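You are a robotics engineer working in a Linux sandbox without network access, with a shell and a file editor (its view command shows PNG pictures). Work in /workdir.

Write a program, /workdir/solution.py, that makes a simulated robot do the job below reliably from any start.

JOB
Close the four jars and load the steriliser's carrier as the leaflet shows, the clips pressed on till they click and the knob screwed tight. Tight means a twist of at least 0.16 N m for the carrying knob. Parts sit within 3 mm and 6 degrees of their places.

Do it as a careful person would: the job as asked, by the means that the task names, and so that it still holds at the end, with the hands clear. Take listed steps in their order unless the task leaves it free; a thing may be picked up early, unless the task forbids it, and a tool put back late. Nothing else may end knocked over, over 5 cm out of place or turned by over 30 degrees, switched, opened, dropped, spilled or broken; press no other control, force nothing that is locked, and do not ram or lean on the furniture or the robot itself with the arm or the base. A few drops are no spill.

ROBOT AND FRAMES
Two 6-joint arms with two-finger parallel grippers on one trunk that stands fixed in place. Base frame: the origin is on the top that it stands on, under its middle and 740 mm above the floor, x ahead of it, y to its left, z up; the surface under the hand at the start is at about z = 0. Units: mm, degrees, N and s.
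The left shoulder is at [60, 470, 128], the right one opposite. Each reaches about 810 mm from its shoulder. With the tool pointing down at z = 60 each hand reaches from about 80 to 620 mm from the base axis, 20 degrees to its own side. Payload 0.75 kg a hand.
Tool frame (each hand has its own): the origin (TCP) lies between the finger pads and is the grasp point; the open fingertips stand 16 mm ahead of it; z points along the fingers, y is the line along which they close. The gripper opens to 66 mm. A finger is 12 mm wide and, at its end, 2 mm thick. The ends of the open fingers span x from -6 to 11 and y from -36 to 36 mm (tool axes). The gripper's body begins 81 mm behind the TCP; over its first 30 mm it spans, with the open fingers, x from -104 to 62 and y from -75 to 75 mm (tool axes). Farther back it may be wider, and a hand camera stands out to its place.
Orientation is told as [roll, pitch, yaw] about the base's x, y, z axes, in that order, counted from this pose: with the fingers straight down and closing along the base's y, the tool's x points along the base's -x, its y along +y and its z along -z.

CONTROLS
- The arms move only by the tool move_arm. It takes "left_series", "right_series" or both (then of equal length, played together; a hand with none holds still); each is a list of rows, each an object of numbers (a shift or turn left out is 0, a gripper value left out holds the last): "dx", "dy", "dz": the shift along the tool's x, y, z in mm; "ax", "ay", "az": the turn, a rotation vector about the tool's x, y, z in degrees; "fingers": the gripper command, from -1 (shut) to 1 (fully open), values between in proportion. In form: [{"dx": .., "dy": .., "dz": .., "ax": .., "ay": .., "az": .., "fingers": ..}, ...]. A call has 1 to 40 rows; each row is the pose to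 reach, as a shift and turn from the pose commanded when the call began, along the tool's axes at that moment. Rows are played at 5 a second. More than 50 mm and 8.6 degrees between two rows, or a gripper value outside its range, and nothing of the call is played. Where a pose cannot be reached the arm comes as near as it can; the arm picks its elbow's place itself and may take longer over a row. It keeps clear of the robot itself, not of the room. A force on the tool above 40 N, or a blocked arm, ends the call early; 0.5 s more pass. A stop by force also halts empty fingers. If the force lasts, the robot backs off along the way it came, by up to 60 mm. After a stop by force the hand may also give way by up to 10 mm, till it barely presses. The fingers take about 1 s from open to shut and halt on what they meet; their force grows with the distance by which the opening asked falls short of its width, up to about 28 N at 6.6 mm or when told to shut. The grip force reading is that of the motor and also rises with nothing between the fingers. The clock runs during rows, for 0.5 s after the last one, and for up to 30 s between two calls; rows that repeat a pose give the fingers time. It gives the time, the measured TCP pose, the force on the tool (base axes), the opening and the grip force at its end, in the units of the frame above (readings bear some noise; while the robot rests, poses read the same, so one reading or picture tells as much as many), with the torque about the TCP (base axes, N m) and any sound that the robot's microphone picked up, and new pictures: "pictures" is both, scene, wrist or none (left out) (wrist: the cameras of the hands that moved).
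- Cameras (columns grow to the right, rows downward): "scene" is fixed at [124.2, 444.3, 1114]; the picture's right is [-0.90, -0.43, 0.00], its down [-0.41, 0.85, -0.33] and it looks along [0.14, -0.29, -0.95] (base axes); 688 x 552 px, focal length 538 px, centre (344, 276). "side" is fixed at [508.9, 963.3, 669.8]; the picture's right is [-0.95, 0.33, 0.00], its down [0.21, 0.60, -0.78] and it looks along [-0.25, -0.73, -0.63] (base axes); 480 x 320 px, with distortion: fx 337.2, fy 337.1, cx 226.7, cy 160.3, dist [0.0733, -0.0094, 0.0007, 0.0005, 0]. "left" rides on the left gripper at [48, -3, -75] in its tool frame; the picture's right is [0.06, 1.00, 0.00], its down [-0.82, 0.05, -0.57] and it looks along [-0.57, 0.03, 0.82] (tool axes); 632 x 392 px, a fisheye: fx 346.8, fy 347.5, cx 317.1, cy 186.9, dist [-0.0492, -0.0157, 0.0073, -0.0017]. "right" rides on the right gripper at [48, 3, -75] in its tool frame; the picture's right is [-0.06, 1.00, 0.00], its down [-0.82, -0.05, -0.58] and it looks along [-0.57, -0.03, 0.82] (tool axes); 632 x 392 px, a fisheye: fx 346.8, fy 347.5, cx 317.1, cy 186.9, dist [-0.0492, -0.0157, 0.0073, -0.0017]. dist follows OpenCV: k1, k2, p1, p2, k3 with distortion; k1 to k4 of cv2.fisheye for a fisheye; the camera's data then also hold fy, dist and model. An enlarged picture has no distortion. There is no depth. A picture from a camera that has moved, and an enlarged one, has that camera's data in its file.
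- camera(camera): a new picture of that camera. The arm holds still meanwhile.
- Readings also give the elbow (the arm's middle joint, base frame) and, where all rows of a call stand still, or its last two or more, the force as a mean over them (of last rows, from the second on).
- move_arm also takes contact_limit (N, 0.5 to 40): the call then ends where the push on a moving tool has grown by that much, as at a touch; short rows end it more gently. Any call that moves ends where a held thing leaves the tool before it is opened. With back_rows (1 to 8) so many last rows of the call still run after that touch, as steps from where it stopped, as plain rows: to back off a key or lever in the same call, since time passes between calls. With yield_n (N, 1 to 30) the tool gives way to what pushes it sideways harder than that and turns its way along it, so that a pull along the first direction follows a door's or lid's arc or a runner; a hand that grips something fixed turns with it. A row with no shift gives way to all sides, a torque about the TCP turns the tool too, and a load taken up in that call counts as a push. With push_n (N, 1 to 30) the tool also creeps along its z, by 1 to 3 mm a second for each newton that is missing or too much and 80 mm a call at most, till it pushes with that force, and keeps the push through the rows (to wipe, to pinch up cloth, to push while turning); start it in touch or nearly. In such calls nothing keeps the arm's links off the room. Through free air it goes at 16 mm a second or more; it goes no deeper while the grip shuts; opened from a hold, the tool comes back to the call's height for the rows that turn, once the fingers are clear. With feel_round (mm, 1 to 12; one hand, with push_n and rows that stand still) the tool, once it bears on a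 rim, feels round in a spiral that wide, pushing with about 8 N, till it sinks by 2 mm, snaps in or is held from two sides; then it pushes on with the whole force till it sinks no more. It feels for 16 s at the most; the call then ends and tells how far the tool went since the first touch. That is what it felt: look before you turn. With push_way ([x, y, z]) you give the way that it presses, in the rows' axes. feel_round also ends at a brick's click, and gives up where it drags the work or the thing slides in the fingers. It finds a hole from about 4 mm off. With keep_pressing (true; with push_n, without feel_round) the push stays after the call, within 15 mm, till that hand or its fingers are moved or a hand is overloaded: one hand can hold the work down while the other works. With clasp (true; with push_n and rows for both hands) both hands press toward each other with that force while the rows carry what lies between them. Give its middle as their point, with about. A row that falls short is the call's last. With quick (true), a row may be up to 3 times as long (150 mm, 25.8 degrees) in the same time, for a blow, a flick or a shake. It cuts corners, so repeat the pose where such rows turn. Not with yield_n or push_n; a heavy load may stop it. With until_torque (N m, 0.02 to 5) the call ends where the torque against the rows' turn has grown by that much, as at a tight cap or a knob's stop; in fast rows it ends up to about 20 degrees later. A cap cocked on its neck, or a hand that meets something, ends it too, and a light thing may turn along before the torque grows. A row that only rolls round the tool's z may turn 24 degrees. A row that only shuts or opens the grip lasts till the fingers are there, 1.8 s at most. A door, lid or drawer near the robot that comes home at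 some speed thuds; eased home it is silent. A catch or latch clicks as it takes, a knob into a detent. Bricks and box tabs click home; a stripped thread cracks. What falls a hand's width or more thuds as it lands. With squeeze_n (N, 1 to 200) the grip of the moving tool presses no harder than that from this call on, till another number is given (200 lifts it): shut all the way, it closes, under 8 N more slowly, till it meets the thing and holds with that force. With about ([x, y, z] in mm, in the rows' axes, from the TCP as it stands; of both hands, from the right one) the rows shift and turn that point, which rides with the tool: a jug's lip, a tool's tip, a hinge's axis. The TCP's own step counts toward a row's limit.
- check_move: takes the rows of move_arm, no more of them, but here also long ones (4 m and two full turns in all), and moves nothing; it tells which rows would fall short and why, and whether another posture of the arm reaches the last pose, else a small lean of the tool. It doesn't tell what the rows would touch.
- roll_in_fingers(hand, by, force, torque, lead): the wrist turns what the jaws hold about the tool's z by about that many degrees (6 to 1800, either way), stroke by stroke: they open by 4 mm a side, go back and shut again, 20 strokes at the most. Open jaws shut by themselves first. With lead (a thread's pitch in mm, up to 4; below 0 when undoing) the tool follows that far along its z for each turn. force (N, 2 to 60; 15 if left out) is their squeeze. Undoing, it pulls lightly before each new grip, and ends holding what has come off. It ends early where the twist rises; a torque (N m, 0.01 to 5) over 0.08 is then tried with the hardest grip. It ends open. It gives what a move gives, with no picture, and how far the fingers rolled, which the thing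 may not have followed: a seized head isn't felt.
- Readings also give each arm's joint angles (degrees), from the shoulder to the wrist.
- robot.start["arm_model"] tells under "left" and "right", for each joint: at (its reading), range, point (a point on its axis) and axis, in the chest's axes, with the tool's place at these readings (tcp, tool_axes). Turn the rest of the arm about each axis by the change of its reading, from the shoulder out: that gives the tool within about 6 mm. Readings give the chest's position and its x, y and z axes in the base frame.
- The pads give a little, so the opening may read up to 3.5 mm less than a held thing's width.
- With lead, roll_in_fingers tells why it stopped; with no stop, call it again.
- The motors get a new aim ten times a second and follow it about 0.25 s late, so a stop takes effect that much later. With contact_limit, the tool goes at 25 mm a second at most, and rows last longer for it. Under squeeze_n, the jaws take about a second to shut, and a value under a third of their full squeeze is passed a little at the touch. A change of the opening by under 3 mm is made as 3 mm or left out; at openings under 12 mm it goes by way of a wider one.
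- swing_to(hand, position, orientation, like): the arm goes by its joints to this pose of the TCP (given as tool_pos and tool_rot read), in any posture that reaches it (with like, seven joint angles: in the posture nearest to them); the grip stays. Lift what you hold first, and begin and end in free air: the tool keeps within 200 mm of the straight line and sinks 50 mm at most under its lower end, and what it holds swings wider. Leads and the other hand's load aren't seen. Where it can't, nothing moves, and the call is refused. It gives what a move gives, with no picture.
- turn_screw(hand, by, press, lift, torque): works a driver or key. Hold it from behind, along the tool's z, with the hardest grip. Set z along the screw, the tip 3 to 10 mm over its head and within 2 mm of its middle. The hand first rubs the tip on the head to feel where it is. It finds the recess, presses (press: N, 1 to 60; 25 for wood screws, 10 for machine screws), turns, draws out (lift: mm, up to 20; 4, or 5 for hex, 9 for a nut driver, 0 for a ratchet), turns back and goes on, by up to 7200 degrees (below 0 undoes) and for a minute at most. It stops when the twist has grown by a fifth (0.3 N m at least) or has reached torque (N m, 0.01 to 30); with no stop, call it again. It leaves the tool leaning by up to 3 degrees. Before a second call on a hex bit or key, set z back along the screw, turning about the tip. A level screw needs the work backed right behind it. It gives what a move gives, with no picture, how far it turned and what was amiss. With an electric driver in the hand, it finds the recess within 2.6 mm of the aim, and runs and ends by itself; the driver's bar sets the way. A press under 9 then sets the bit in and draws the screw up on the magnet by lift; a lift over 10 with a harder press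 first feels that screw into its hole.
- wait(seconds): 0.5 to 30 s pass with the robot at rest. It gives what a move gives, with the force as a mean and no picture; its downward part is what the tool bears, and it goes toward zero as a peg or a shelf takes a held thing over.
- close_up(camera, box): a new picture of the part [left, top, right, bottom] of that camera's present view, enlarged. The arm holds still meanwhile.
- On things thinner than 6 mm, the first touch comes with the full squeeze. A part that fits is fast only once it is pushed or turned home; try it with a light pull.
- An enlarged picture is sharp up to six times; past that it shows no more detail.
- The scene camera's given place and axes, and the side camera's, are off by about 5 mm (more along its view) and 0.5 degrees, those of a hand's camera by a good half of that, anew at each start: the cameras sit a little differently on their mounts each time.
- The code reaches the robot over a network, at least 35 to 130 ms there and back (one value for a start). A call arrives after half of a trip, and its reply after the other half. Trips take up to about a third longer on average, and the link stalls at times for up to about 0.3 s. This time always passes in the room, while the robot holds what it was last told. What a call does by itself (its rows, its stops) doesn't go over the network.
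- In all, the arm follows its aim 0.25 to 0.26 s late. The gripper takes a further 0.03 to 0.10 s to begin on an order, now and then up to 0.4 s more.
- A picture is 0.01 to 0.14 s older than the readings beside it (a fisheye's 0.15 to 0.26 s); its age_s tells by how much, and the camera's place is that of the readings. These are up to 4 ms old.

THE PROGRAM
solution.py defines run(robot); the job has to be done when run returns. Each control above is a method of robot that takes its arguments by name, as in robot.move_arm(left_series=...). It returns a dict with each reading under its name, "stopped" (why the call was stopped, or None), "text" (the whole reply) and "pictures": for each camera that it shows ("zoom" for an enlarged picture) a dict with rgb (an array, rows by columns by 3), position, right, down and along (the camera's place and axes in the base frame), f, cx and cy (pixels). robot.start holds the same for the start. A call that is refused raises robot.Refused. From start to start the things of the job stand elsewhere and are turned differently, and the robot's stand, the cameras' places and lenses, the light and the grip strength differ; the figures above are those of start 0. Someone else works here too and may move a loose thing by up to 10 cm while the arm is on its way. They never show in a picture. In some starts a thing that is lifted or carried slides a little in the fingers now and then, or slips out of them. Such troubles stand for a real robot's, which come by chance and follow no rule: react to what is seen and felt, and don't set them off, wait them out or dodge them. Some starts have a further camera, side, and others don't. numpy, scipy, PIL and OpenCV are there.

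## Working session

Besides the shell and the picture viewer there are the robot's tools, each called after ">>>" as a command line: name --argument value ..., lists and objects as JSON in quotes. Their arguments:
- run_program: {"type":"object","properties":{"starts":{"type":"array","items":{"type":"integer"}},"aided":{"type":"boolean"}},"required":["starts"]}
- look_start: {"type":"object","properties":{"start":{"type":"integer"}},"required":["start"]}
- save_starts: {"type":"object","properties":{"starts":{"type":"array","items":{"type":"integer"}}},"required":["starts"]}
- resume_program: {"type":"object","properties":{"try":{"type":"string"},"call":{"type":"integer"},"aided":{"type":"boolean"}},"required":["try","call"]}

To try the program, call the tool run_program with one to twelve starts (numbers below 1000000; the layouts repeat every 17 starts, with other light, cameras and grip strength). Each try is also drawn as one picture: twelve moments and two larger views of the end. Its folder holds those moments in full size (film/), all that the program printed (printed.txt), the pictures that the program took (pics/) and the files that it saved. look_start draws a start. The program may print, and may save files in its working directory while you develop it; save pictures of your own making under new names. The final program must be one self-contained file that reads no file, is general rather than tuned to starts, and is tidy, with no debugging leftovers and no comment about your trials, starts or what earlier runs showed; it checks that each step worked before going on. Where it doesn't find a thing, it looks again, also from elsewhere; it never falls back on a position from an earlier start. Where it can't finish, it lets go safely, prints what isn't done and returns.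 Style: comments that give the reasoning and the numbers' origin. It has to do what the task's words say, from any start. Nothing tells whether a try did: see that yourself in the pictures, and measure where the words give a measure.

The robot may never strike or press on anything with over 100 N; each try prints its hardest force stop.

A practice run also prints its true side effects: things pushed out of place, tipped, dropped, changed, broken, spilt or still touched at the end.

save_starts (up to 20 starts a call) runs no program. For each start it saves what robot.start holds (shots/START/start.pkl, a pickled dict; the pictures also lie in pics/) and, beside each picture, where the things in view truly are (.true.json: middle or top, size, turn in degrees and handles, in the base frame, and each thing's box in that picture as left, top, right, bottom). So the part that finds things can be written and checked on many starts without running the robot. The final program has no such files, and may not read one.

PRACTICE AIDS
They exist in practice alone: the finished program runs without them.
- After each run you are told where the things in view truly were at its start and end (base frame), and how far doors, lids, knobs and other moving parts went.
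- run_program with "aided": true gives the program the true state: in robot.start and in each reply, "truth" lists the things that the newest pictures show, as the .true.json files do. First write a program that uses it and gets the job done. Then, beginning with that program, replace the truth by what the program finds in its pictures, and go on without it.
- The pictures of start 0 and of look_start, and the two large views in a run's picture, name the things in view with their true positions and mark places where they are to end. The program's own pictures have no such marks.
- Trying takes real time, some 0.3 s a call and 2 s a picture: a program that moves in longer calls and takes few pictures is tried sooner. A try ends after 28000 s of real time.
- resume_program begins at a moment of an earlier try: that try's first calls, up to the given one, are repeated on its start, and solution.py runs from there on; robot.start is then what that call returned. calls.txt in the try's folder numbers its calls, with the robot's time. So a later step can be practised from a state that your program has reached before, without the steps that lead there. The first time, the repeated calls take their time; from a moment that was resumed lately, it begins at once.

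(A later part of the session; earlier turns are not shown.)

```bash
cd /workdir && cat src/h_bench.py
```

```text
# ---------------------------------------------------------------------------------------------
# What stands where, and where the arms truly are
# ---------------------------------------------------------------------------------------------

OPEN_HAND = hand_balls(FULL_OPENING)
FOLDED = [-35, 112, 0, 103, 0]      # shoulder to wrist, with the fingertips 260 mm above the table
FAR_WALL = block(1000, 0, 2000, 0, (150, 2000))
ANYWHERE = block(400, 0, 195, 0, (300, 700))    # the table, as high as the thermometer


def levelled(pose):
    """The pose set upright on the table."""
    return shift(*pose[:2, 3]) @ turn("z", bearing(pose[:3, 0]))


def viewpoints(arm, point, distances, slants, blocks):
    """The postures from which the hand camera sees the point, just beyond the fingertips."""
    around, slant, roll, distance = grid(np.arange(0, 360, 30), slants, np.arange(0, 360, 45), distances).T
    cameras = (shift(*point) @ turn("z", around) @ turn("y", slant) @ turn("z", roll)
               @ shift(0, 0, distance) @ turn("x", 169))
    postures = arm.solve(cameras @ inverse(arm.mount))
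    postures = postures[arm.allows(postures) & (np.abs(postures[:, 3]) < 70) & (postures[:, 4] > 25)]
    return postures[arm_clearance(arm, postures, OPEN_HAND, blocks) > 30]


class Calibration:
    """Finds an arm's errors from hand pictures of its own fingers and of the empty carrier."""

    VIEWS = 9
    MODEL_ERROR = [0.25, 0.25, 0.25, 0.05, 0.05, 0.05]  # what the chain leaves unexplained

    def __init__(self, arm, carrier):
        self.arm, self.carrier = arm, carrier
        self.doubt = np.diag(arm.SPREAD)    # its columns are the ways in which the errors may be off
        self.fingers = None

    @staticmethod
    def sighting(view, fit, floor):
        """A fit as the camera sees it, and the matrix that turns a miss into standard deviations."""
        axes = np.kron(np.eye(2), view.pose[:3, :3])
        covariance = np.linalg.inv(axes.T @ fit.weight @ axes + 1e-4 * np.eye(6)) + np.diag(np.square(floor))
        return inverse(view.pose) @ fit.pose, np.linalg.cholesky(np.linalg.inv(covariance)).T

    def best_postures(self, blocks):
        """Pick, one by one, the views that tell the most about the errors."""
        arm = self.arm
        postures = viewpoints(arm, self.carrier[:3, 3] + [0, 0, 30], [260, 330], [10, 25, 40], blocks)
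        seen = [inverse(arm.camera(postures, arm.errors + 0.01 * way)) @ self.carrier for way in (0, *self.doubt)]
        slopes = np.stack([gap(pose, seen[0]) / 0.01 / self.MODEL_ERROR for pose in seen[1:]], -1)
        gains, known, chosen = np.swapaxes(slopes, 1, 2) @ slopes, np.eye(24), []
        for _ in range(self.VIEWS):
            chosen.append(np.argmax(np.linalg.slogdet(known + gains)[1]))
            known = known + gains[chosen[-1]]
            gains[chosen[-1]] = 0
        return sorted(postures[chosen], key=lambda joints: joints[5])

    def see_fingers(self, views):
        arm = self.arm
        views = [view.at(arm.mount) for view in views]
        for view in views:
            view.hidden = np.zeros_like(view.hidden)
        fit = Fit(finger_shape(FULL_OPENING), views, np.eye(4), about(arm.mount[:3, 3], np.eye(4), arm.SPREAD[arm.MOUNT]),
                  widths=(25, 18, 12, 8, 6, 4, 3, 2, 1.5, 1.5))
        if fit.score < 0.6:
            raise Trouble(f"the {arm.side} camera does not make out its fingers")
        self.fingers = self.sighting(views[0], fit, [0.1] * 6)

    def see_carrier(self, joints, view):
        """The carrier as this view shows it, searched for wherever the errors may yet put it."""
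        view = view.at(self.arm.camera(joints))
        errors = self.arm.errors + np.random.default_rng(0).normal(size=(80, 24)) @ self.doubt.T
        guesses = view.pose @ inverse(self.arm.camera(joints, errors)) @ self.carrier
        loose, across = [20, 20, 20, 3, 3, 3], view.pose[:3, :3]
        fit = locate(CARRIER_SHAPE, view, guesses, loose, 12, 3, across)
        closer = [nudge(fit.pose, [*(depth * across[:, 2]), 0, 0, 0]) for depth in (0, -3, 3, -6, 6)]
        fit = locate(CARRIER_SHAPE, view, closer, loose, 4, 1, across, keep=2)
        log('cal',self.arm.side,round(fit.score,2),round(fit.seen,2))  # DEV
        return [(joints, *self.sighting(view, fit, self.MODEL_ERROR))] if fit.score > 0.74 else []

    def solve(self, sightings):
        """Fit the errors to the sightings, and tell how many of these agree with the result."""
        arm = self.arm
        joints, seen, scales = map(np.array, zip(*sightings))

        def misses(amounts):
            errors = arm.USUAL + arm.SPREAD * amounts
            carrier = scales @ gap(inverse(arm.camera(joints, errors)) @ self.carrier, seen)[..., None]
            fingers = self.fingers[1] @ gap(inverse(nudge(arm.mount, errors[arm.MOUNT])), self.fingers[0])
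            return np.concatenate([carrier.ravel(), fingers, amounts])

        result = optimize.least_squares(misses, (arm.errors - arm.USUAL) / arm.SPREAD, loss="soft_l1", f_scale=2)
        arm.errors = arm.USUAL + arm.SPREAD * result.x
        self.doubt = arm.SPREAD[:, None] * np.linalg.cholesky(np.linalg.inv(result.jac.T @ result.jac))
        log('cal miss',length(result.fun[:-30].reshape(-1, 6)))  # DEV
        return np.sum(length(result.fun[:-30].reshape(-1, 6)) < 8)

    def run(self, blocks):
        arm, shots, sightings = self.arm, [], []
        outline = apply(self.carrier, np.vstack([grid([-88, 88], [-88, 88], [0]), [0, 0, STUD_TOP]]))
        for posture in self.best_postures(blocks):
            arm.go(route(arm, posture, OPEN_HAND, blocks))
            shots.append((arm.joints, arm.picture(outline, 35)))
        self.see_fingers([arm.lens] + [view for _, view in shots[::2]])
        for shot in shots:
            sightings += self.see_carrier(*shot)
            if sightings:
                self.solve(sightings)
        # The first views were searched with little to go by, so all are looked at once more.
        sightings = [sighting for shot in shots for sighting in self.see_carrier(*shot)]
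        if len(sightings) < 7 or self.solve(sightings) < 7:
            raise Trouble(f"the {arm.side} camera's views of the carrier do not agree")


class Bench:
    """The arms, the scene camera and all that is known about the things on the table."""

    def __init__(self, robot):
        self.robot = robot
        self.arms = [Arm(robot, "left"), Arm(robot, "right")]
        self.scene = View(robot.start["pictures"]["scene"])
        self.things = []
        self.parked = set()
        self.lost = []          # things that were not where they were thought to be
        self.unsafe = []        # blocks that cover where a missing thing may stand

    def all(self, *kinds):
        return [thing for thing in self.things if thing.kind in kinds]

    @property
    def carrier(self):
        return self.all(CARRIER)[0]

    def blocks(self, *leave_out):
        return [*ROBOT_BLOCKS, FAR_WALL, *self.unsafe,
                *(part for thing in self.things if thing not in leave_out for part in thing.blocks())]

    def bulk(self, arm):
        """The balls that ride with this hand, and the blocks that they have to keep clear of."""
        return hand_balls(arm.opening), self.blocks()

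    def go_by_joints(self, arm, posture, pace=40):
        arm.go(route(arm, posture, *self.bulk(arm)), pace)

    def go_to(self, arm, tool):
        self.go_by_joints(arm, arm.solve(tool))

    # ----- clearing the view

    def park(self, arm, waist=90):
        """Fold the arm over its foot and swing it aside, out of the other's way and the camera's."""
        waist = np.copysign(waist, SHOULDERS[arm.side][1, 3])
        if arm not in self.parked:
            self.go_by_joints(arm, np.array([arm.joints[0], *FOLDED]))
        if abs(arm.joints[0] - waist) > 5:
            arm.go([[arm.joints[0], *FOLDED], [waist, *FOLDED]])
        self.parked.add(arm)

    def clear_view(self):
        """Swing the arms behind the table, where they hide the least from the scene camera."""
        for arm in sorted(self.arms, key=lambda arm: arm in self.parked):
            self.park(arm, 155)
            arm.go([[arm.joints[0], -15, 100, 0, 95, 0]])

    def use(self, arm):
        """Only one arm works at a time, so that the two never meet."""
        for other in set(self.arms) - self.parked - {arm}:
            self.park(other)
        if arm in self.parked:
            arm.go([[arm.joints[0], *FOLDED], [0, *FOLDED]])
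            self.parked.remove(arm)

    # ----- the scene camera

    def without_robot(self, view):
        view.hide(grid([-45, 45], [-45, 45], [0, 60]), 2)
        for arm in self.arms:
            upper, fore, tool = arm.links(arm.joints)
            for link, corners in ((SHOULDERS[arm.side], grid([-75, 75], [-75, 75], [-128, -40])),
                                  (SHOULDERS[arm.side] @ turn("z", 45), grid([-80, 80], [-80, 80], [-128])),
                                  (upper, grid([-25, 25], [-40, 40], [0, 300])),
                                  (upper, grid([-20, 90], [-50, 50], [265, 335])),
                                  (fore, grid([0, 300], [-25, 25], [-25, 25])),
                                  (tool, grid([-100, 55], [-25, 25], [-135, -80])),
                                  (tool, grid([-30, 30], [-70, 70], [-200, -60])),
                                  (tool, grid([-15, 15], [-1, 1], [-60, 16]) * [1, arm.opening / 2 + 10, 1])):
                view.hide(apply(link, corners), 2)
        return view

    def close_up(self, points):
        box = self.scene.box_round(points, 8, self.scene.size[0] / self.scene.size[1])
        shot = self.robot.close_up(camera="scene", box=box)["pictures"]["zoom"]
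        return self.without_robot(View(shot).at(self.scene.pose))

    def overview(self):
        """The scene picture three times enlarged, pieced together from nine close-ups."""
        whole = self.robot.camera(camera="scene")["pictures"]["scene"]
        (width, height), centre = self.scene.size, 3 * self.scene.centre
        canvas = np.zeros((3 * height, 3 * width, 3), np.uint8)
        for left, top in itertools.product(*(np.linspace(0, size * 2 // 3, 3, dtype=int) for size in (width, height))):
            box = [int(v) for v in (left, top, min(width, left + width // 3 + 1), top + height // 3)]
            tile = View(self.robot.close_up(camera="scene", box=box)["pictures"]["zoom"])
            # Each close-up has its own exposure, which would leave edges at the seams.
            gain = whole["rgb"][box[1]:box[3], box[0]:box[2]].mean() / tile.rgb.mean()
            zoom = 3 * self.scene.focal[0] / tile.focal[0]
            cv2.warpAffine((tile.rgb * gain).clip(0, 255).astype(np.uint8),
                           np.column_stack([zoom * np.eye(2), centre - zoom * tile.centre]),
                           canvas.shape[1::-1], canvas, cv2.INTER_LINEAR, cv2.BORDER_TRANSPARENT)
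        view = View(dict(whole, rgb=canvas, f=3 * self.scene.focal[0], fy=3 * self.scene.focal[1], cx=centre[0], cy=centre[1]))
        SAVE.setdefault('overviews',[]).append(pack(self.without_robot(view.at(self.scene.pose))))  # DEV
        return self.without_robot(view.at(self.scene.pose))

    def measure_carrier(self, rough):
        """The empty carrier's exact pose. Since it stands level, it also shows the scene camera's error."""
        view = self.close_up(rough.points)
        fit = locate(CARRIER_SHAPE, view, [nudge(rough.pose, [0, 0, z, 0, 0, yaw])
                                           for z in (0, -8, 8) for yaw in (0, -2, 2)], [8, 8, 10, 0.7, 0.7, 5], 4, 0.8)
        # Only the tube tells one quarter turn from another.
        fit = max((Fit(CARRIER_SHAPE, [view], fit.pose @ turn("z", quarter), [2, 2, 5, 0.5, 0.5, 2])
                   for quarter in (0, 90, 180, 270)), key=lambda fit: fit.score)
        log('scene carrier',to_six(fit.pose),fit.score)  # DEV
        if fit.score < 0.7:
            raise Trouble("the carrier is not clearly seen")
        self.scene.pose = levelled(fit.pose) @ inverse(fit.pose) @ self.scene.pose
        return Thing(CARRIER, levelled(fit.pose))

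    # ----- finding everything

    def missing(self):
        return [kind for kind in KINDS if len(self.all(kind)) < kind.count]

    def add_from(self, view):
        """Take up the missing things that the view shows, and tell where else they may be."""
        hints = []
        for kind in self.missing():
            found = search(kind, view, self.things)[:kind.count - len(self.all(kind))]
            log('  found',kind.name,['%s %.2f/%.2f'%(t.middle.round(),t.cue,t.score) for t,_ in found])  # DEV
            self.things += [thing for thing, margin in found if margin >= 0]
            hints += [thing.middle for thing, margin in found if margin < 0]
        # Until the tall things have been found, they may stand anywhere.
        self.unsafe = [] if self.all(THERMOMETER) and self.all(LEAFLET) else [ANYWHERE]
        return hints

    def postures_over(self, spot, distances, slants):
        """The nearer arm that can look at the spot, and its postures for that, the steepest first."""
        for arm in sorted(self.arms, key=lambda arm: length(SHOULDERS[arm.side][:3, 3] - spot)):
            postures = viewpoints(arm, spot, distances, slants, self.blocks())
            if len(postures):
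                self.use(arm)
                steepness = unit(arm.camera(postures)[:, :3, 3] - spot)[:, 2] - np.abs(postures[:, 5]) / 2000
                return arm, postures[np.argsort(-steepness)]
        return None, []

    def picture_from(self, arm, posture, points=None):
        self.go_by_joints(arm, posture)
        if arm.opening < FULL_OPENING - 3:      # shut fingers hide the middle of the view
            arm.set_fingers(FULL_OPENING)
        return arm.picture(points)

    def views_of(self, spots):
        """A wide picture from a hand's camera of each spot that an arm gets over."""
        for spot in spots:
            arm, postures = self.postures_over(spot, [330, 400], [0, 15, 30])
            if arm:
                log('look_around',spot,[k.name for k in self.missing()])  # DEV
                yield self.picture_from(arm, postures[0])

    @staticmethod
    def spots_left(view):
        """Spots all over the table; first those of which this view shows the least."""
        spots = grid([120, 330, 540], np.arange(-600, 601, 200), [0])
        blind = ndimage.uniform_filter(1.0 - plan_view(view, 0)[1], 100)
        return spots[np.argsort(-blind[np.searchsorted(PLAN_X, spots[:, 0]), np.searchsorted(PLAN_Y, spots[:, 1])])]

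    def set_up(self):
        """Find the things and calibrate both arms."""
        self.unsafe = [ANYWHERE]
        self.clear_view()
        view = self.overview()
        rough = search(CARRIER, view, [])
        if not rough:
            raise Trouble("the carrier is not seen")
        self.things = [self.measure_carrier(rough[0][0])]
        view = view.at(self.scene.pose)
        view.layers = {}
        spots = [*self.add_from(view), *self.spots_left(view)]
        log('missing',[k.name for k in self.missing()])  # DEV
        for arm in self.arms:
            self.use(arm)
            Calibration(arm, self.carrier.pose).run(self.blocks())
        for view in self.views_of(itertools.takewhile(lambda _: self.missing(), spots)):
            SAVE.setdefault('looks',[]).append(pack(view))  # DEV
            self.add_from(view)
        self.unsafe = []
        snap(self);[log(t.kind.name,to_six(t.pose)) for t in self.things]  # DEV

    # ----- finding a thing again

    def two_views(self, thing):
        """Close pictures of a thing's place, from above and from about 30 degrees aside."""
        spot, reach = thing.middle * [1, 1, 0] + 15 * UP, np.ptp(thing.kind.points, axis=0).max() / 2 + 20
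        arm, postures = self.postures_over(spot, np.array([170, 230, 300]) + 0.7 * reach, [12, 30, 45, 55])
        if not arm:
            return []
        sights = unit(arm.camera(postures)[:, :3, 3] - spot)
        aside = np.argmin(travel(postures - postures[0]) / 60 + 8 * np.abs(sights @ sights[0] - 0.85))
        outline = np.vstack([spot + grid([-reach, reach], [-reach, reach], [0]), thing.points])
        return [self.picture_from(arm, posture, outline) for posture in postures[[0, aside]]]

    def examine(self, thing):
        """Tell whether the thing lies here, and find how: after a fall it may lean or be overturned.

        One picture allows many poses, so a second one has to bear the pose out.
        """
        views, shape, best = self.two_views(thing), thing.kind.shape, (0, thing.pose)
        levels = {0, *(round(part[-1]) for other in self.things for part in other.blocks()
                       if part[-1] < 130 and beside(*thing.middle[:2], part) < 10)}
        shifts = grid(np.arange(-24, 25, 3), np.arange(-24, 25, 3), [0])
        for tips, tilt in (([], 2), ([14, 30], 12)):
            if not views or best[0] > thing.kind.enough[1] + 0.2:
                break
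            for start in scan(shape, views[0], ways_to_lie(thing, levels, tips), shifts, 3, 10, ()):
                middle = Thing(thing.kind, start).middle
                first = Fit(shape, views[:1], start, about(middle, start, [6, 6, 8, tilt, tilt, 10]),
                            widths=np.geomspace(3, 0.3, 8) * views[0].scale(start))
                second = locate(shape, views[1], [first.pose], about(middle, first.pose, [2, 2, 3, 2, 2, 2]), 4, 1,
                                views[1].pose[:3, :3], keep=1, centred=True)
                score = min(first.score, second.score) * (min(first.seen, second.seen) > 0.4)
                best = max(best, (score, second.pose), key=lambda pair: pair[0])
            log('EXAMINE',thing.kind.name,thing.middle,levels,tips,'score %.2f'%best[0],to_six(best[1]),lean(best[1]));[show(v,shape,best[1]) for v in views];truth(thing.kind.name,thing.middle)  # DEV
        thing.pose = best[1]
        return best[0] > thing.kind.enough[1]

    def sightings(self, kind, lost):
        """Where a missing thing may lie: close to where it was lost, or else anywhere on the table."""
        def in_view(view):
            SAVE.setdefault('finds',[]).append((kind.name,pack(view),[(t.kind.name,t.pose) for t in self.things]))  # DEV
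            others = [thing for thing in self.things if thing.kind is not kind]
            outside = [thing for thing in others if length((thing.pose - self.carrier.pose)[:2, 3]) > 107]
            for hidden in (others, outside):    # it may also have fallen into the carrier
                found = search(kind, view, hidden, fallen=True)
                log('  found',kind.name,['%s %.2f/%.2f'%(t.middle.round(),t.cue,t.score) for t,_ in found])  # DEV
                yield from [thing for thing, margin in found
                            if margin > -0.3 and not any(thing.near(known, 15) for known in self.all(kind))][:2]

        if lost:
            for view in self.views_of([lost.middle * [1, 1, 0]]):
                yield from in_view(view)
            yield Thing(kind, lost.pose)
        self.clear_view()
        overview = self.overview()
        spots = self.spots_left(overview)
        yield from in_view(overview)
        for view in self.views_of(spots):
            yield from in_view(view)

    def find(self, kind, lost=None):
        """Search till one more thing of this kind is found, or there is nowhere left to look."""
        # It may have been moved by 10 cm, and stand in the way there.
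        self.unsafe = [block(*lost.middle[:2], np.ptp(kind.points[:, 2]) + 6, 130)] if lost else []
        # What has been lost at one place again and again is likely a shadow or a glint.
        ruled_out = [thing for thing in self.lost if thing.kind is kind
                     and sum(other.kind is kind and other.near(thing, 10) for other in self.lost) > 3]
        try:
            for thing in self.sightings(kind, lost):
                if not any(length((thing.middle - other.middle)[:2]) < 12 for other in ruled_out):
                    ruled_out.append(copy.copy(thing))
                    if self.examine(thing) and not any(thing.near(known, 8) for known in self.all(kind)):
                        self.things.append(thing)
                        return
        finally:
            self.unsafe = []
```

```bash
cd /workdir && cat src/i_plan.py src/g_find.py
```

```text
# ---------------------------------------------------------------------------------------------
# Ways to hold each thing, and which of them the arms can use
# ---------------------------------------------------------------------------------------------

TIP, TIP_HALF = np.array([3.25, 0.0, 16.0]), 5.0    # the middle and half width of the fingertips' edge


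class Grip:
    """The tool's pose on a thing and the width that it meets there.

    Its cost is added to a plan's. Some grips only serve to shift a thing, not to seat it, and some
    only hold a thing that hangs plumb. With others the fingers are in the way, and the thing has to
    drop the last millimetres. A light, thin part may be met askew, by any of the angles in skews:
    the closing fingers turn it straight.
    """

    def __init__(self, pose, width, cost=0.0, seats=True, plumb=False, drop=0.0, skews=(0,)):
        self.pose, self.width, self.cost = pose, width, cost
        self.seats, self.plumb, self.drop, self.skews = seats, plumb, drop, skews
        self.opening = min(FULL_OPENING, width + 13 + max(skews) / 10)

    def swivelled(self, poses, skew):
        """The thing's poses, turned about the upright through the fingertips."""
        tips = np.moveaxis(apply(poses @ self.pose, [TIP])[..., 0, :], -1, 0)
        return shift(*tips) @ turn("z", skew) @ shift(*-tips) @ poses


def pinch(height, tilt, depth=0.0):
    """Fingers that close along y and reach depth beyond the point at this height on the z axis.

    They lean by tilt; above 0 the camera is on the upper side.
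    """
    return shift(0, 0, height) @ turn("y", 180 + tilt) @ shift(0, 0, depth) @ shift(*-TIP)


def pinch_above(floor, tilt):
    """A pinch for low things: the tip's lower corner is at floor, 3 mm beyond the z axis at most."""
    sin, cos = np.sin(np.radians(tilt)), np.cos(np.radians(tilt))
    return shift(-np.clip(tilt / 10, -2, 2) * cos, 0, floor + TIP_HALF * abs(sin)) @ pinch(0, tilt)


def touch(height, tilt):
    """Fingertips that press, with their lower corners, on a level at this height."""
    sin, cos = np.sin(np.radians(tilt)), np.cos(np.radians(tilt))
    return shift(-np.sign(tilt) * TIP_HALF * cos) @ pinch(height + TIP_HALF * abs(sin), tilt)


def seal_grips():
    """A ring squashes when it is gripped across, so it is taken by its tab or by its wall."""
    # The camera is on the ring's side of the tab, and the hand leans away from the ring if at all.
    grips = [Grip(shift(35.5 + tilt / 40) @ pinch_above(-0.5, tilt), 10) for tilt in (0, 10, 20, 30, 40)]
    # At the wall, the inner finger would come down on the jar's lip, which stands 4 mm above the seat.
    # Leaning fingers hold the wall by their corners, and may tip the ring.
    return grips + [Grip(turn("z", around) @ shift(25.85) @ turn("z", side) @ pinch_above(-0.5, tilt), 5.5,
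                         0.5 + abs(tilt) / 30, drop=5)
                    for around in range(30, 360, 30) for side in (90, -90) for tilt in (0, 15, -15, 30, -30)]


def clip_grips():
    sides = turn("z", [0, 180])     # the camera may be on either side
    # By the ends of the block, 3 mm from the bar. At 45 degrees this takes a lying clip and stands it up.
    grips = []
    for angle in (0, 20, 45, 60):
        sin, cos = np.sin(np.radians(angle)), np.cos(np.radians(angle))
        tip = shift(0, -min(angle / 22, 5.5 - TIP_HALF * cos), 4 + TIP_HALF * sin) @ turn("z", 90)
        grips += [Grip(tip @ side @ pinch(0, tilt), 26.2, 0.2, tilt >= -20, skews=(0, 10, -10))
                  for side, tilt in zip(sides, (angle, -angle))]
    tilts = (0, 15, -15, 30, -30, 42, -45)
    # Standing, by the sides of the block.
    grips += [Grip(pinch_above(2, tilt), 14) for tilt in tilts]
    # Lying, across the bar and the block, or from the open side by a leg.
    lying, skews = turn("x", -90), (0, 15, -15, 30, -30)
    grips += [Grip(lying @ shift(0, -5.2) @ side @ pinch_above(-5, tilt), 10.4, 0, False, skews=skews)
              for side in sides for tilt in tilts]
    grips += [Grip(lying @ shift(x, 13) @ turn("z", 90) @ side @ pinch_above(-5, way * tilt), 3.5, 0.6, False, skews=skews)
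              for x in (-31.5, 31.5) for side, way in zip(sides, (1, -1)) for tilt in (30, 42, 52)]
    return grips


class Handling:
    """How a kind of thing is moved.

    turns are those about its z axis after which it is the same. It first meets its seat at the
    height mouth above it, and may be set down on the way in the poses of rests. In the hand, where
    it is close and plain to see, its edges have to fit with at least the score sure.
    """

    def __init__(self, grips, turns, mouth, rests, sure):
        self.grips, self.turns, self.mouth, self.rests, self.sure = grips, turn("z", turns), mouth, rests, sure
        self.lift = mouth + 10      # so far it is lifted straight out of a place


ROUND, TILTS = np.arange(0, 360, 15), (0, 10, -10, 20, -20, 30, -30, 40, -40)
YAWS = turn("z", np.arange(0, 360, 30))
# Leaning by these, the hand can turn a round thing from its side onto its foot, or from its head onto its side.
OVERTURNS = (45, -45, -60, 90, -90, 120, 135, -135)
JAR_HANDLING = Handling(
    # It hangs from its flange. A lying jar is held at its middle, where its weight has no lever.
    [Grip(pinch(74.5, tilt, 10), 57.2, plumb=True) for tilt in TILTS]
    + [Grip(pinch(42, tilt, 10), 51.4, 0.3, False) for tilt in OVERTURNS],
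    ROUND, RING_TOP - SEAT_LEVEL, [np.eye(4), *(YAWS @ JAR_ON_SIDE.pose)], 0.45)
HANDLING = {
    **{kind: JAR_HANDLING for kind in JARS},
    SEAL: Handling(seal_grips(), [0], 4, [*YAWS], 0.72),
    # The tips stay above the underside of the rim, which comes to lie on the seal.
    LID: Handling([Grip(pinch_above(8, tilt), 57) for tilt in (*TILTS, -50)]
                  + [Grip(pinch(11.2, tilt, 2), 57, 1, False) for tilt in OVERTURNS],
                  ROUND, 7, [np.eye(4), *(YAWS @ LID_ON_EDGE.pose)], 0.6),
    CLIP: Handling(clip_grips(), [0, 180], 23.4, [*(YAWS @ CLIP_ON_SIDE.pose), *(YAWS[:6] @ CLIP_ON_LEGS.pose)], 0.45),
    # The wrist's roll turns the knob, so the tool's axis runs through it and leans as little as it can.
    KNOB: Handling([Grip(shift(0, 0, 26) @ turn("y", 180 + tilt), 36, min(abs(tilt) / 25, 0.8), abs(tilt) <= 20)
                    for tilt in (*TILTS, 3, -3, 6, -6, 15, -15, -52)]
                   + [Grip(pinch(25, tilt, 4), 36, 1, False) for tilt in OVERTURNS],
                   ROUND, STUD_TOP - WASHER_TOP, [np.eye(4), *(YAWS @ KNOB_ON_SIDE.pose)], 0.45),
    THERMOMETER: Handling([Grip(pinch(176, tilt, 6), 16.6, 0.3, plumb=True) for tilt in (0, 25, -25)]
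                          + [Grip(pinch(150, tilt, depth), 14.6, 0.5 * (tilt < 0) - 0.3 * (tilt / 40) ** 2 + 2 / depth)
                             for tilt in (45, 60, 75, -45, -60, -75) for depth in (8, 3)],
                          ROUND, TUBE_TOP - SEAT_LEVEL, [], 0.45),
}
BACK_OFF = shift(0, 0, -28)     # this far back along the fingers, the open hand is clear of any thing


def posture_cost(arm, tools):
    """How awkward these tool poses are for the arm. The risk of one more move counts as 1."""
    joints = arm.solve(tools)
    _, _, elbow, forearm, wrist, roll = np.moveaxis(joints, -1, 0)
    room = np.minimum(elbow - JOINT_LOW[2], np.min(np.minimum(joints - JOINT_LOW, JOINT_HIGH - joints), -1))
    cost = (0.3 * ((180 - lean(tools)) / 40) ** 2 + 0.4 * np.exp(-np.abs(room) / 6)
            + 0.15 * (forearm / 90) ** 2 + 0.04 * (roll / 160) ** 2 + 0.3 * np.exp(-np.abs(wrist - JOINT_LOW[4]) / 15))
    return np.where(room > 0, cost, np.inf)


def stance_cost(arm, tools, opening, lift, blocks=None):
    """The cost of taking or leaving a thing with the tool at these poses, all of one grip."""
    cost = np.maximum(posture_cost(arm, tools), posture_cost(arm, shift(0, 0, lift) @ tools))
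    able = np.isfinite(cost)
    if blocks is not None and able.any():
        # The fingertips may come right down to what the thing lies on, hence the 3 mm.
        passed = shift(0, 0, 3) @ np.array([tools[able], tools[able] @ BACK_OFF, shift(0, 0, lift) @ tools[able]])
        joints = arm.solve(passed)
        gaps = arm_clearance(arm, joints, hand_balls(opening), blocks, 20).min(0)
        crowding = 0.5 * np.exp(-arm_clearance(arm, joints[0], hand_balls(opening)[24:], blocks, 20).clip(0) / 6)
        cost[able] += np.where((gaps > 1.5) & arm.allows(joints[1]), crowding, np.inf)
    return cost


def turn_costs(arm, handling, grip, poses, blocks, picking=False):
    """The cost of a grip for each of its skews, each of a thing's poses and each of its turns."""
    cost = np.where(grip.plumb & (lean(poses) > 15), np.inf, grip.cost / 2)[:, None]
    poses = shift(0, 0, 2.5 * picking) @ poses      # a measured pose may have the thing sunk into the table
    return np.array([stance_cost(arm, grip.swivelled(poses[:, None] @ handling.turns, skew) @ grip.pose,
                                 grip.opening, handling.lift, blocks) + cost + abs(skew) / 40
                     for skew in (grip.skews if picking else [0])])


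def grip_costs(arms, handling, poses, blocks=None, picking=False):
    """For each of a thing's poses, each arm and each grip, the cost at the best of its turns."""
    return np.moveaxis([[turn_costs(arm, handling, grip, poses, blocks, picking).min((0, 2))
                         for grip in handling.grips] for arm in arms], 2, 0)


def best_turn(arm, thing, grip, pose, blocks, picking=False):
    """Of the poses in which the thing is the same, the one that suits the arm best, and the skew."""
    handling = HANDLING[thing.kind]
    costs = turn_costs(arm, handling, grip, pose[None], blocks, picking)[:, 0]
    if not np.isfinite(costs.min()):
        raise Trouble(f"the {arm.side} hand has no room for the {thing.kind.name}")
    skew, best = np.unravel_index(costs.argmin(), costs.shape)
    return pose @ handling.turns[best], grip.skews[skew]


def free_spots(blocks):
    """Places on the table with room for any of the things and the fingers, and how crowded they are."""
    spots = grid(np.arange(110, 540, 40), np.arange(-440, 441, 40), [0])
    room = beside(spots[:, :1], spots[:, 1:2], np.array(blocks).T).min(1)
    return spots[room > 55], 0.6 * np.exp(-(room[room > 55] - 55) / 25)


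def plan(arms, thing, seat, blocks, seat_blocks, failures, coming=()):
    """The first move of the cheapest way to a seat: arm, grip, and where to (None for the seat).

    Where no one grip will do, the thing is set down on the table on the way, up to three times.
    Obstacles are checked only at those stops that the cheapest way comes to use. failures holds
    the pairs of arm and grip that have gone wrong; others get their turn first. With blocks that
    are yet to come, the first move goes to a stop, where the thing is to wait.
    """
    handling = HANDLING[thing.kind]
    poses = np.array([thing.pose, seat])
    costs = np.vstack([grip_costs(arms, handling, poses[:1], blocks, picking=True),
                       1.5 * grip_costs(arms, handling, poses[1:], seat_blocks)])
    costs[1] += [0 if grip.seats else np.inf for grip in handling.grips]
    costs += [[0.2 * failures.count((arm, grip)) ** 2 for grip in handling.grips] for arm in arms]
    crowding, blocks = np.zeros(2), [*blocks, *coming]
    # What stands upright is not laid down again.
    rests = np.array([rest for rest in handling.rests if lean(rest) < 45 or lean(thing.pose) > 45])
    if len(rests) and (coming or np.min(costs[0] + costs[1]) > 1):
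        spots, crowded = free_spots(blocks)
        stops = (shift(*spots.T)[:, None] @ rests).reshape(-1, 4, 4)
        poses, costs = np.vstack([poses, stops]), np.vstack([costs, grip_costs(arms, handling, stops) + 0.05])
        costs[2:] += np.tile(clear_of_table(handling, rests), (len(spots), 1))[:, None]
        crowding = np.append(crowding, np.repeat(crowded, len(rests)))
    unchecked = np.isfinite(costs) & (np.arange(len(poses)) > 1)[:, None, None]
    while True:
        remaining = np.where(np.arange(len(poses)) == 1, 0, np.inf)
        for _ in range(4):
            onward = costs + (remaining + crowding)[:, None, None]
            totals = 1 + costs + onward.min(0)
            if coming:
                totals[0] = 1 + costs[0] + onward[2:].min(0, initial=np.inf)
            remaining = np.minimum(remaining, totals.min((1, 2)))
        if not np.isfinite(remaining[0]):
            raise Lost(thing, "cannot be brought to its place from where it seems to be")
        way, moves = [0], []
        while way[-1] != 1:
            moves.append(np.unravel_index(totals[way[-1]].argmin(), totals.shape[1:]))
            first = 2 if coming and way == [0] else 1
            way.append(first + onward[first:, moves[-1][0], moves[-1][1]].argmin())
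        doubtful = [(a, g, stop) for (a, g), *ends in zip(moves, way, way[1:]) for stop in ends if unchecked[stop, a, g]]
        if not doubtful:
            log('plan',[(arms[a].side,int(g),round(180-float(lean(poses[n]@handling.grips[g].pose))),poses[n][:2,3].round().tolist()) for (a,g),n in zip(moves,way[1:])],round(remaining[0],2))  # DEV
            return arms[moves[0][0]], handling.grips[moves[0][1]], None if way[1] == 1 else poses[way[1]]
        for a, g, stop in doubtful:
            # Checking the next best stops along with it takes hardly longer.
            batch = np.append(np.argsort(np.where(unchecked[:, a, g], onward[:, a, g], np.inf))[:25], stop)
            batch = batch[unchecked[batch, a, g]]
            if len(batch):
                costs[batch, a, g] = turn_costs(arms[a], handling, handling.grips[g], poses[batch], blocks)[0].min(1)
                unchecked[batch, a, g] = False


def clear_of_table(handling, rests):
    """For each rest and grip, 0 if the hand stays above the table and else an endless cost."""
    tools = shift(0, 0, 3) @ rests[:, None] @ handling.turns
    return np.transpose([np.where(clearance(carried(tools @ grip.pose, hand_balls(grip.opening)), []).max(1) > 1.5,
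                                  0, np.inf) for grip in handling.grips])


# ---------------------------------------------------------------------------------------------
# Finding things anywhere on the table
# ---------------------------------------------------------------------------------------------
# Colour proposes places, and the fit of the edges decides. Colours are first balanced so that the
# table has this one, which takes out each camera's cast and brightness.
TABLE_COLOUR = np.array([122.0, 138.0, 144.0])
PLAN_STEP = 2.0
PLAN_X, PLAN_Y = np.arange(-60, 860, PLAN_STEP), np.arange(-780, 780, PLAN_STEP)


def close_to(values, wanted, width):
    return np.exp(-0.5 * ((values - wanted) / width) ** 2)


def has_hue(wanted, width, vivid=0.42):
    """The hue counts in full from the saturation vivid on."""
    def cue(colours):
        hue, saturation, _ = cv2.split(cv2.cvtColor(colours, cv2.COLOR_RGB2HSV))
        return close_to(wrap(hue - wanted), 0, width) * np.clip(1.4 * saturation / vivid - 0.4, 0, 1)
    return cue


def has_tint(red, blue, width):
    """For pale things: red and blue are given as parts of green."""
    def cue(colours):
        r, g, b = cv2.split(colours + 4)
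        return close_to(r / g, red, width) * close_to(b / g, blue, width)
    return cue


def is_bright(colours):
    return np.clip((brightness(colours) - 148) / 25, 0, 1)


def is_dark(colours):
    return np.clip((100 - colours.mean(-1)) / 35, 0, 1)


def is_rough(colours):
    """Bare steel mirrors the table's colour, and shows only by its glints and shadows."""
    smooth = cv2.medianBlur(colours.clip(0, 255).astype(np.uint8), 21)
    return np.clip(length(colours - smooth) / 30 - 0.3, 0, 1)


class Rest:
    """A way to lie: the pose over the middle of the thing's patch of colour, that patch's height,
    and the turns about the upright that look different."""

    def __init__(self, pose, height, turns=np.arange(0, 360, 8)):
        self.pose, self.height, self.turns = pose, height, turns


class Kind:
    """What the things of one sort look like, and how they may lie.

    cue rates colours, and patch is the ring (inner and outer radius) that it fills. The rests in
    fallen, and fallen_cue, are only for a thing that may have slipped from the fingers. A thing
    counts as seen when its cue and its edges reach the two numbers in enough.
    """

    def __init__(self, name, count, shape, cue, patch, enough, rests, fallen=(), fallen_cue=None, spread=12, step=2):
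        self.name, self.count, self.shape, self.cue, self.patch = name, count, shape, cue, patch
        self.enough, self.rests, self.fallen, self.fallen_cue = enough, rests, fallen, fallen_cue or cue
        self.spread, self.step = spread, step
        self.points = np.vstack([[0, 0, 0], shape.edges[:, POINT]])


def upright(height, turns=(0,)):
    return Rest(np.eye(4), height, turns)


def overturned(angle, middle, height):
    """The pose of a thing that is tipped over, with this point of its axis at this height."""
    return shift(0, 0, height) @ turn("y", angle) @ shift(0, 0, -middle)


# The flange is wider than the body, so a jar on its side lifts its mouth by 2 degrees.
JAR_ON_SIDE = Rest(overturned(87.8, 40, 27.2), 45)
LID_ON_EDGE = Rest(overturned(90, 11, 28.5), 12)
KNOB_ON_SIDE = Rest(overturned(90, 22, 18), 28)
CLIP_ON_SIDE = Rest(shift(0, 0, 7) @ turn("x", 90) @ shift(0, 0, 6), 7)
CLIP_ON_LEGS = Rest(shift(0, 0, 23.4), 7, np.arange(0, 180, 8))
WOOD = has_hue(33, 12)

LEAFLET = Kind("leaflet", 1, LEAFLET_SHAPE, is_bright, (0, 210), (0.1, 0.4),
               [Rest(shift(-70), 60, np.arange(-15, 16, 3))], spread=112, step=8)
CARRIER = Kind("carrier", 1, CARRIER_SHAPE, has_tint(1.02, 0.98, 0.05), (0, 105), (0.3, 0.5),
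               [upright(16, np.arange(0, 90, 3))])
STAND = Kind("stand", 1, stand_shape(), WOOD, (0, 40), (0.6, 0.6), [upright(25, np.arange(0, 90, 6))])
RACK = Kind("rack", 1, RACK_SHAPE, WOOD, (0, 170), (0.06, 0.5), [upright(6, np.arange(0, 180, 4))], spread=96, step=8)
SEAL = Kind("seal", 4, seal_shape(), has_hue(16, 9), (22, 29), (0.35, 0.6), [Rest(shift(0, 0, 16), 20)],
            [Rest(np.eye(4), 3)])
# The fruit is vivid in the open mouth, and dull through the glass of a jar that has fallen over.
JARS = [Kind(name + " jar", 1, JAR_SHAPE, has_hue(hue, width), (0, 25), (0.25, 0.35), [upright(45), JAR_ON_SIDE],
             [Rest(overturned(180, 81, 0), 45, [0])], has_hue(hue, width, dull))
        for name, hue, width, dull in (("cherry", 358, 14, 0.25), ("bean", 100, 22, 0.16),
                                       ("mirabelle", 47, 10, 0.4), ("damson", 282, 25, 0.1))]
LID = Kind("lid", 4, LID_SHAPE, has_tint(0.92, 0.95, 0.04), (0, 28), (0.25, 0.6), [upright(12)],
           [Rest(overturned(180, 17, 0), 12, [0]), LID_ON_EDGE])
KNOB = Kind("knob", 1, KNOB_SHAPE, is_dark, (0, 18), (0.6, 0.55), [upright(28)],
            [Rest(overturned(180, 33, 0), 28, [0]), KNOB_ON_SIDE])
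THERMOMETER = Kind("thermometer", 1, THERMOMETER_SHAPE, has_hue(4, 12), (0, 9), (0.4, 0.5),
                   [Rest(shift(0, 0, 6), 185, [0])], [Rest(overturned(89.5, 177, 8.5), 10, np.arange(0, 360, 2))])
CLIP = Kind("clip", 4, clip_shape(), is_rough, (0, 34), (0.19, 0.57), [CLIP_ON_SIDE, CLIP_ON_LEGS],
            [Rest(shift(0, 0, 10.4) @ turn("x", 180), 7, np.arange(0, 180, 8))])
# Big and plain things come first, since what they cover is left out when looking for the rest.
KINDS = [CARRIER, LEAFLET, STAND, SEAL, RACK, *JARS, LID, KNOB, THERMOMETER, CLIP]


class Thing:
    def __init__(self, kind, pose):
        self.kind, self.pose = kind, pose

    @property
    def points(self):
        return apply(self.pose, self.kind.points)

    @property
    def middle(self):
        return (self.points.min(0) + self.points.max(0)) / 2

    def near(self, other, distance):
        return length(self.middle - other.middle) < distance

    def shape_from(self, eye):
        if self.kind is THERMOMETER and (self.pose[2, 3] > 40 or lean(self.pose) > 45):
            return BARE_THERMOMETER_SHAPE
        end_on = abs(unit(eye - self.middle) @ self.pose[:3, 2]) > 0.75
        return FLANGE_SHAPE if self.kind in JARS and end_on else self.kind.shape

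    def blocks(self):
        yaw, top = bearing(self.pose[:3, 0]), self.points[:, 2].max()
        if self.kind is CARRIER:
            (x, y, _), tube = apply(self.pose, [[0, 0, 0], [0, TUBE_Y, 0]])
            return [block(x, y, RING_TOP, 107), block(x, y, WASHER_TOP, 9), block(x, y, STUD_TOP, 4),
                    block(*tube[:2], TUBE_TOP, 11.2)]
        if self.kind is LEAFLET:    # steps that cover its slope and its back leg
            return [block(*apply(self.pose, [[150 + front / 2, 0, 0]])[0, :2], (front + 15) * 1.73, 0,
                          (150 - front / 2, 212), yaw) for front in range(0, 150, 15)]
        if self.kind is SEAL and lean(self.pose) < 10:
            ring, tab = apply(self.pose, [[0, 0, 0], [34, 0, 0]])
            return [block(*ring[:2], top, 28.6), block(*tab[:2], top, 7)]
        if self.kind in (*JARS, LID, KNOB, THERMOMETER) and lean(self.pose) < 10:
            return [block(*self.middle[:2], top, np.ptp(self.points[:, 0]) / 2)]
        centre, size, angle = cv2.minAreaRect(self.points[:, :2].astype(np.float32))
        return [block(*centre, 16 if self.kind is RACK else top, 0, np.divide(size, 2), angle)]


def plan_view(view, height):
    """The balanced colours on a level plane, seen from above, and where the picture shows them."""
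    def make():
        pixels = view.pixels(grid(PLAN_X, PLAN_Y, [height])).reshape(len(PLAN_X), len(PLAN_Y), 2)
        soft = view.layer("soft", lambda: cv2.GaussianBlur(view.colours, (0, 0), 1.0))
        colours, shown = cv2.remap(soft, pixels.astype(np.float32), None, cv2.INTER_LINEAR), view.shows(pixels)
        middle = shown & (np.abs(PLAN_X - 330) < 280)[:, None] & (np.abs(PLAN_Y) < 580)
        bluer = colours[middle] if middle.any() else TABLE_COLOUR[None]
        bluer = bluer[bluer[:, 2] - bluer[:, 0] >= np.median(bluer[:, 2] - bluer[:, 0])]
        return (colours * TABLE_COLOUR / np.median(bluer, 0)).astype(np.float32), shown, pixels
    return view.layer(("plan", height), make)


def off_table(view):
    """For each place of the plan, how far it lies beyond the table's edge; below 0 on the table."""
    def make():
        colours, shown, _ = plan_view(view, 0)
        bare = shown & (has_tint(0.887, 1.042, 0.05)(colours) > 0.3) & (colours[..., 1] > 80)
        wide = cv2.morphologyEx(bare.astype(np.uint8), cv2.MORPH_OPEN, np.ones((13, 13)))
        outline = np.zeros_like(wide)
        if wide.any():
            cv2.fillConvexPoly(outline, cv2.convexHull(cv2.findNonZero(wide)), 1)
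        beyond = PLAN_STEP * (ndimage.distance_transform_edt(1 - outline) - ndimage.distance_transform_edt(outline))
        robot = np.min([beside(PLAN_X[:, None], PLAN_Y, part) for part in ROBOT_BLOCKS], 0)
        return np.where(robot > 5, beyond, np.inf)
    return view.layer("table", make)


def patches(kind, cue, view, cover, height):
    """The places where the kind's colour makes its patch at this height, and how clearly it does."""
    inner, outer = kind.patch
    colours, _, pixels = plan_view(view, height)
    span = np.arange(-(outer + 20) // PLAN_STEP, (outer + 20) // PLAN_STEP + 1) * PLAN_STEP
    radius = np.hypot(span[:, None], span)
    patch = (radius >= inner) & (radius <= outer)
    round_it = (radius < inner - 6) | (np.abs(radius - outer - 12) < 6)
    # A tall thing may lean out over the edge, while the floor's pattern would pass for low ones.
    free = cover.shows(pixels) & (off_table(view) < min(20, 3 * height - 30))
    rating = cv2.filter2D(cue(colours).astype(np.float32) * free, -1, patch / patch.sum() - round_it / round_it.sum()) * free
    peaks = np.argwhere((rating == ndimage.maximum_filter(rating, outer)) & (rating > kind.enough[0]))
    return [(PLAN_X[i], PLAN_Y[j], rating[i, j]) for i, j in peaks[np.argsort(-rating[tuple(peaks.T)])][:3 * kind.count]]


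def search(kind, view, others, fallen=False):
    """The things of this kind that the view may show beside the others, the surest first.

    Each comes with the margin by which its edges fit better than they have to.
    """
    rests, cue = ([*kind.rests, *kind.fallen], kind.fallen_cue) if fallen else (kind.rests, kind.cue)
    cover = view.at(view.pose)
    for other in others:
        if {kind, other.kind} not in ({SEAL, RACK}, {THERMOMETER, STAND}):
            cover.hide(other.points, 4 * view.scale(other.pose))
    found = []
    for height in {rest.height for rest in rests}:
        for x, y, clearness in patches(kind, cue, view, cover, height):
            fits = {rest: locate(kind.shape, cover, shift(x, y) @ turn("z", rest.turns) @ rest.pose,
                                 [3 * kind.step, 3 * kind.step, 6, 0.4, 0.4, 10], kind.spread, kind.step)
                    for rest in rests if rest.height == height}
            rest = max(fits, key=lambda rest: fits[rest].score + 0.08 * (rest is rests[0]))
            # Its height is better known from how it rests than from its size in the picture.
            fit, sight = fits[rest], fits[rest].pose[:3, 3] - view.eye
            thing = Thing(kind, shift(*(sight * (rest.pose[2, 3] - fit.pose[2, 3]) / sight[2])) @ fit.pose)
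            thing.cue, thing.score, thing.seen = clearness, fit.score, fit.seen  # DEV
            found.append((thing, fit.score - kind.enough[1] - (fit.seen < 0.45), fit.score + 0.3 * clearness))
    view.layers = {"table": off_table(view)}      # the others are large, and few are needed twice
    found.sort(key=lambda entry: (entry[1] < 0, -entry[2]))
    return [(thing, margin) for i, (thing, margin, _) in enumerate(found)
            if not any(thing.near(better, 25) for better, _, _ in found[:i])]


def ways_to_lie(thing, levels, tips):
    """The poses at this thing's place: in each of its rests, on each level, and leaning by the tips."""
    kind = thing.kind
    rested = np.vstack([turn("z", rest.turns) @ rest.pose for rest in (*kind.rests, *kind.fallen)])
    poses = np.vstack([rested, *(turn("z", around) @ turn("y", tip) @ turn("z", -around) @ rested
                                 for tip in tips for around in range(0, 360, 45))])
    points = apply(poses, kind.points[::5])
    low, high = points.min(1), points.max(1)
    aside = thing.middle[:2] - (low + high)[:, :2] / 2
    return np.vstack([shift(*aside.T, level - low[:, 2]) @ poses for level in levels])
```

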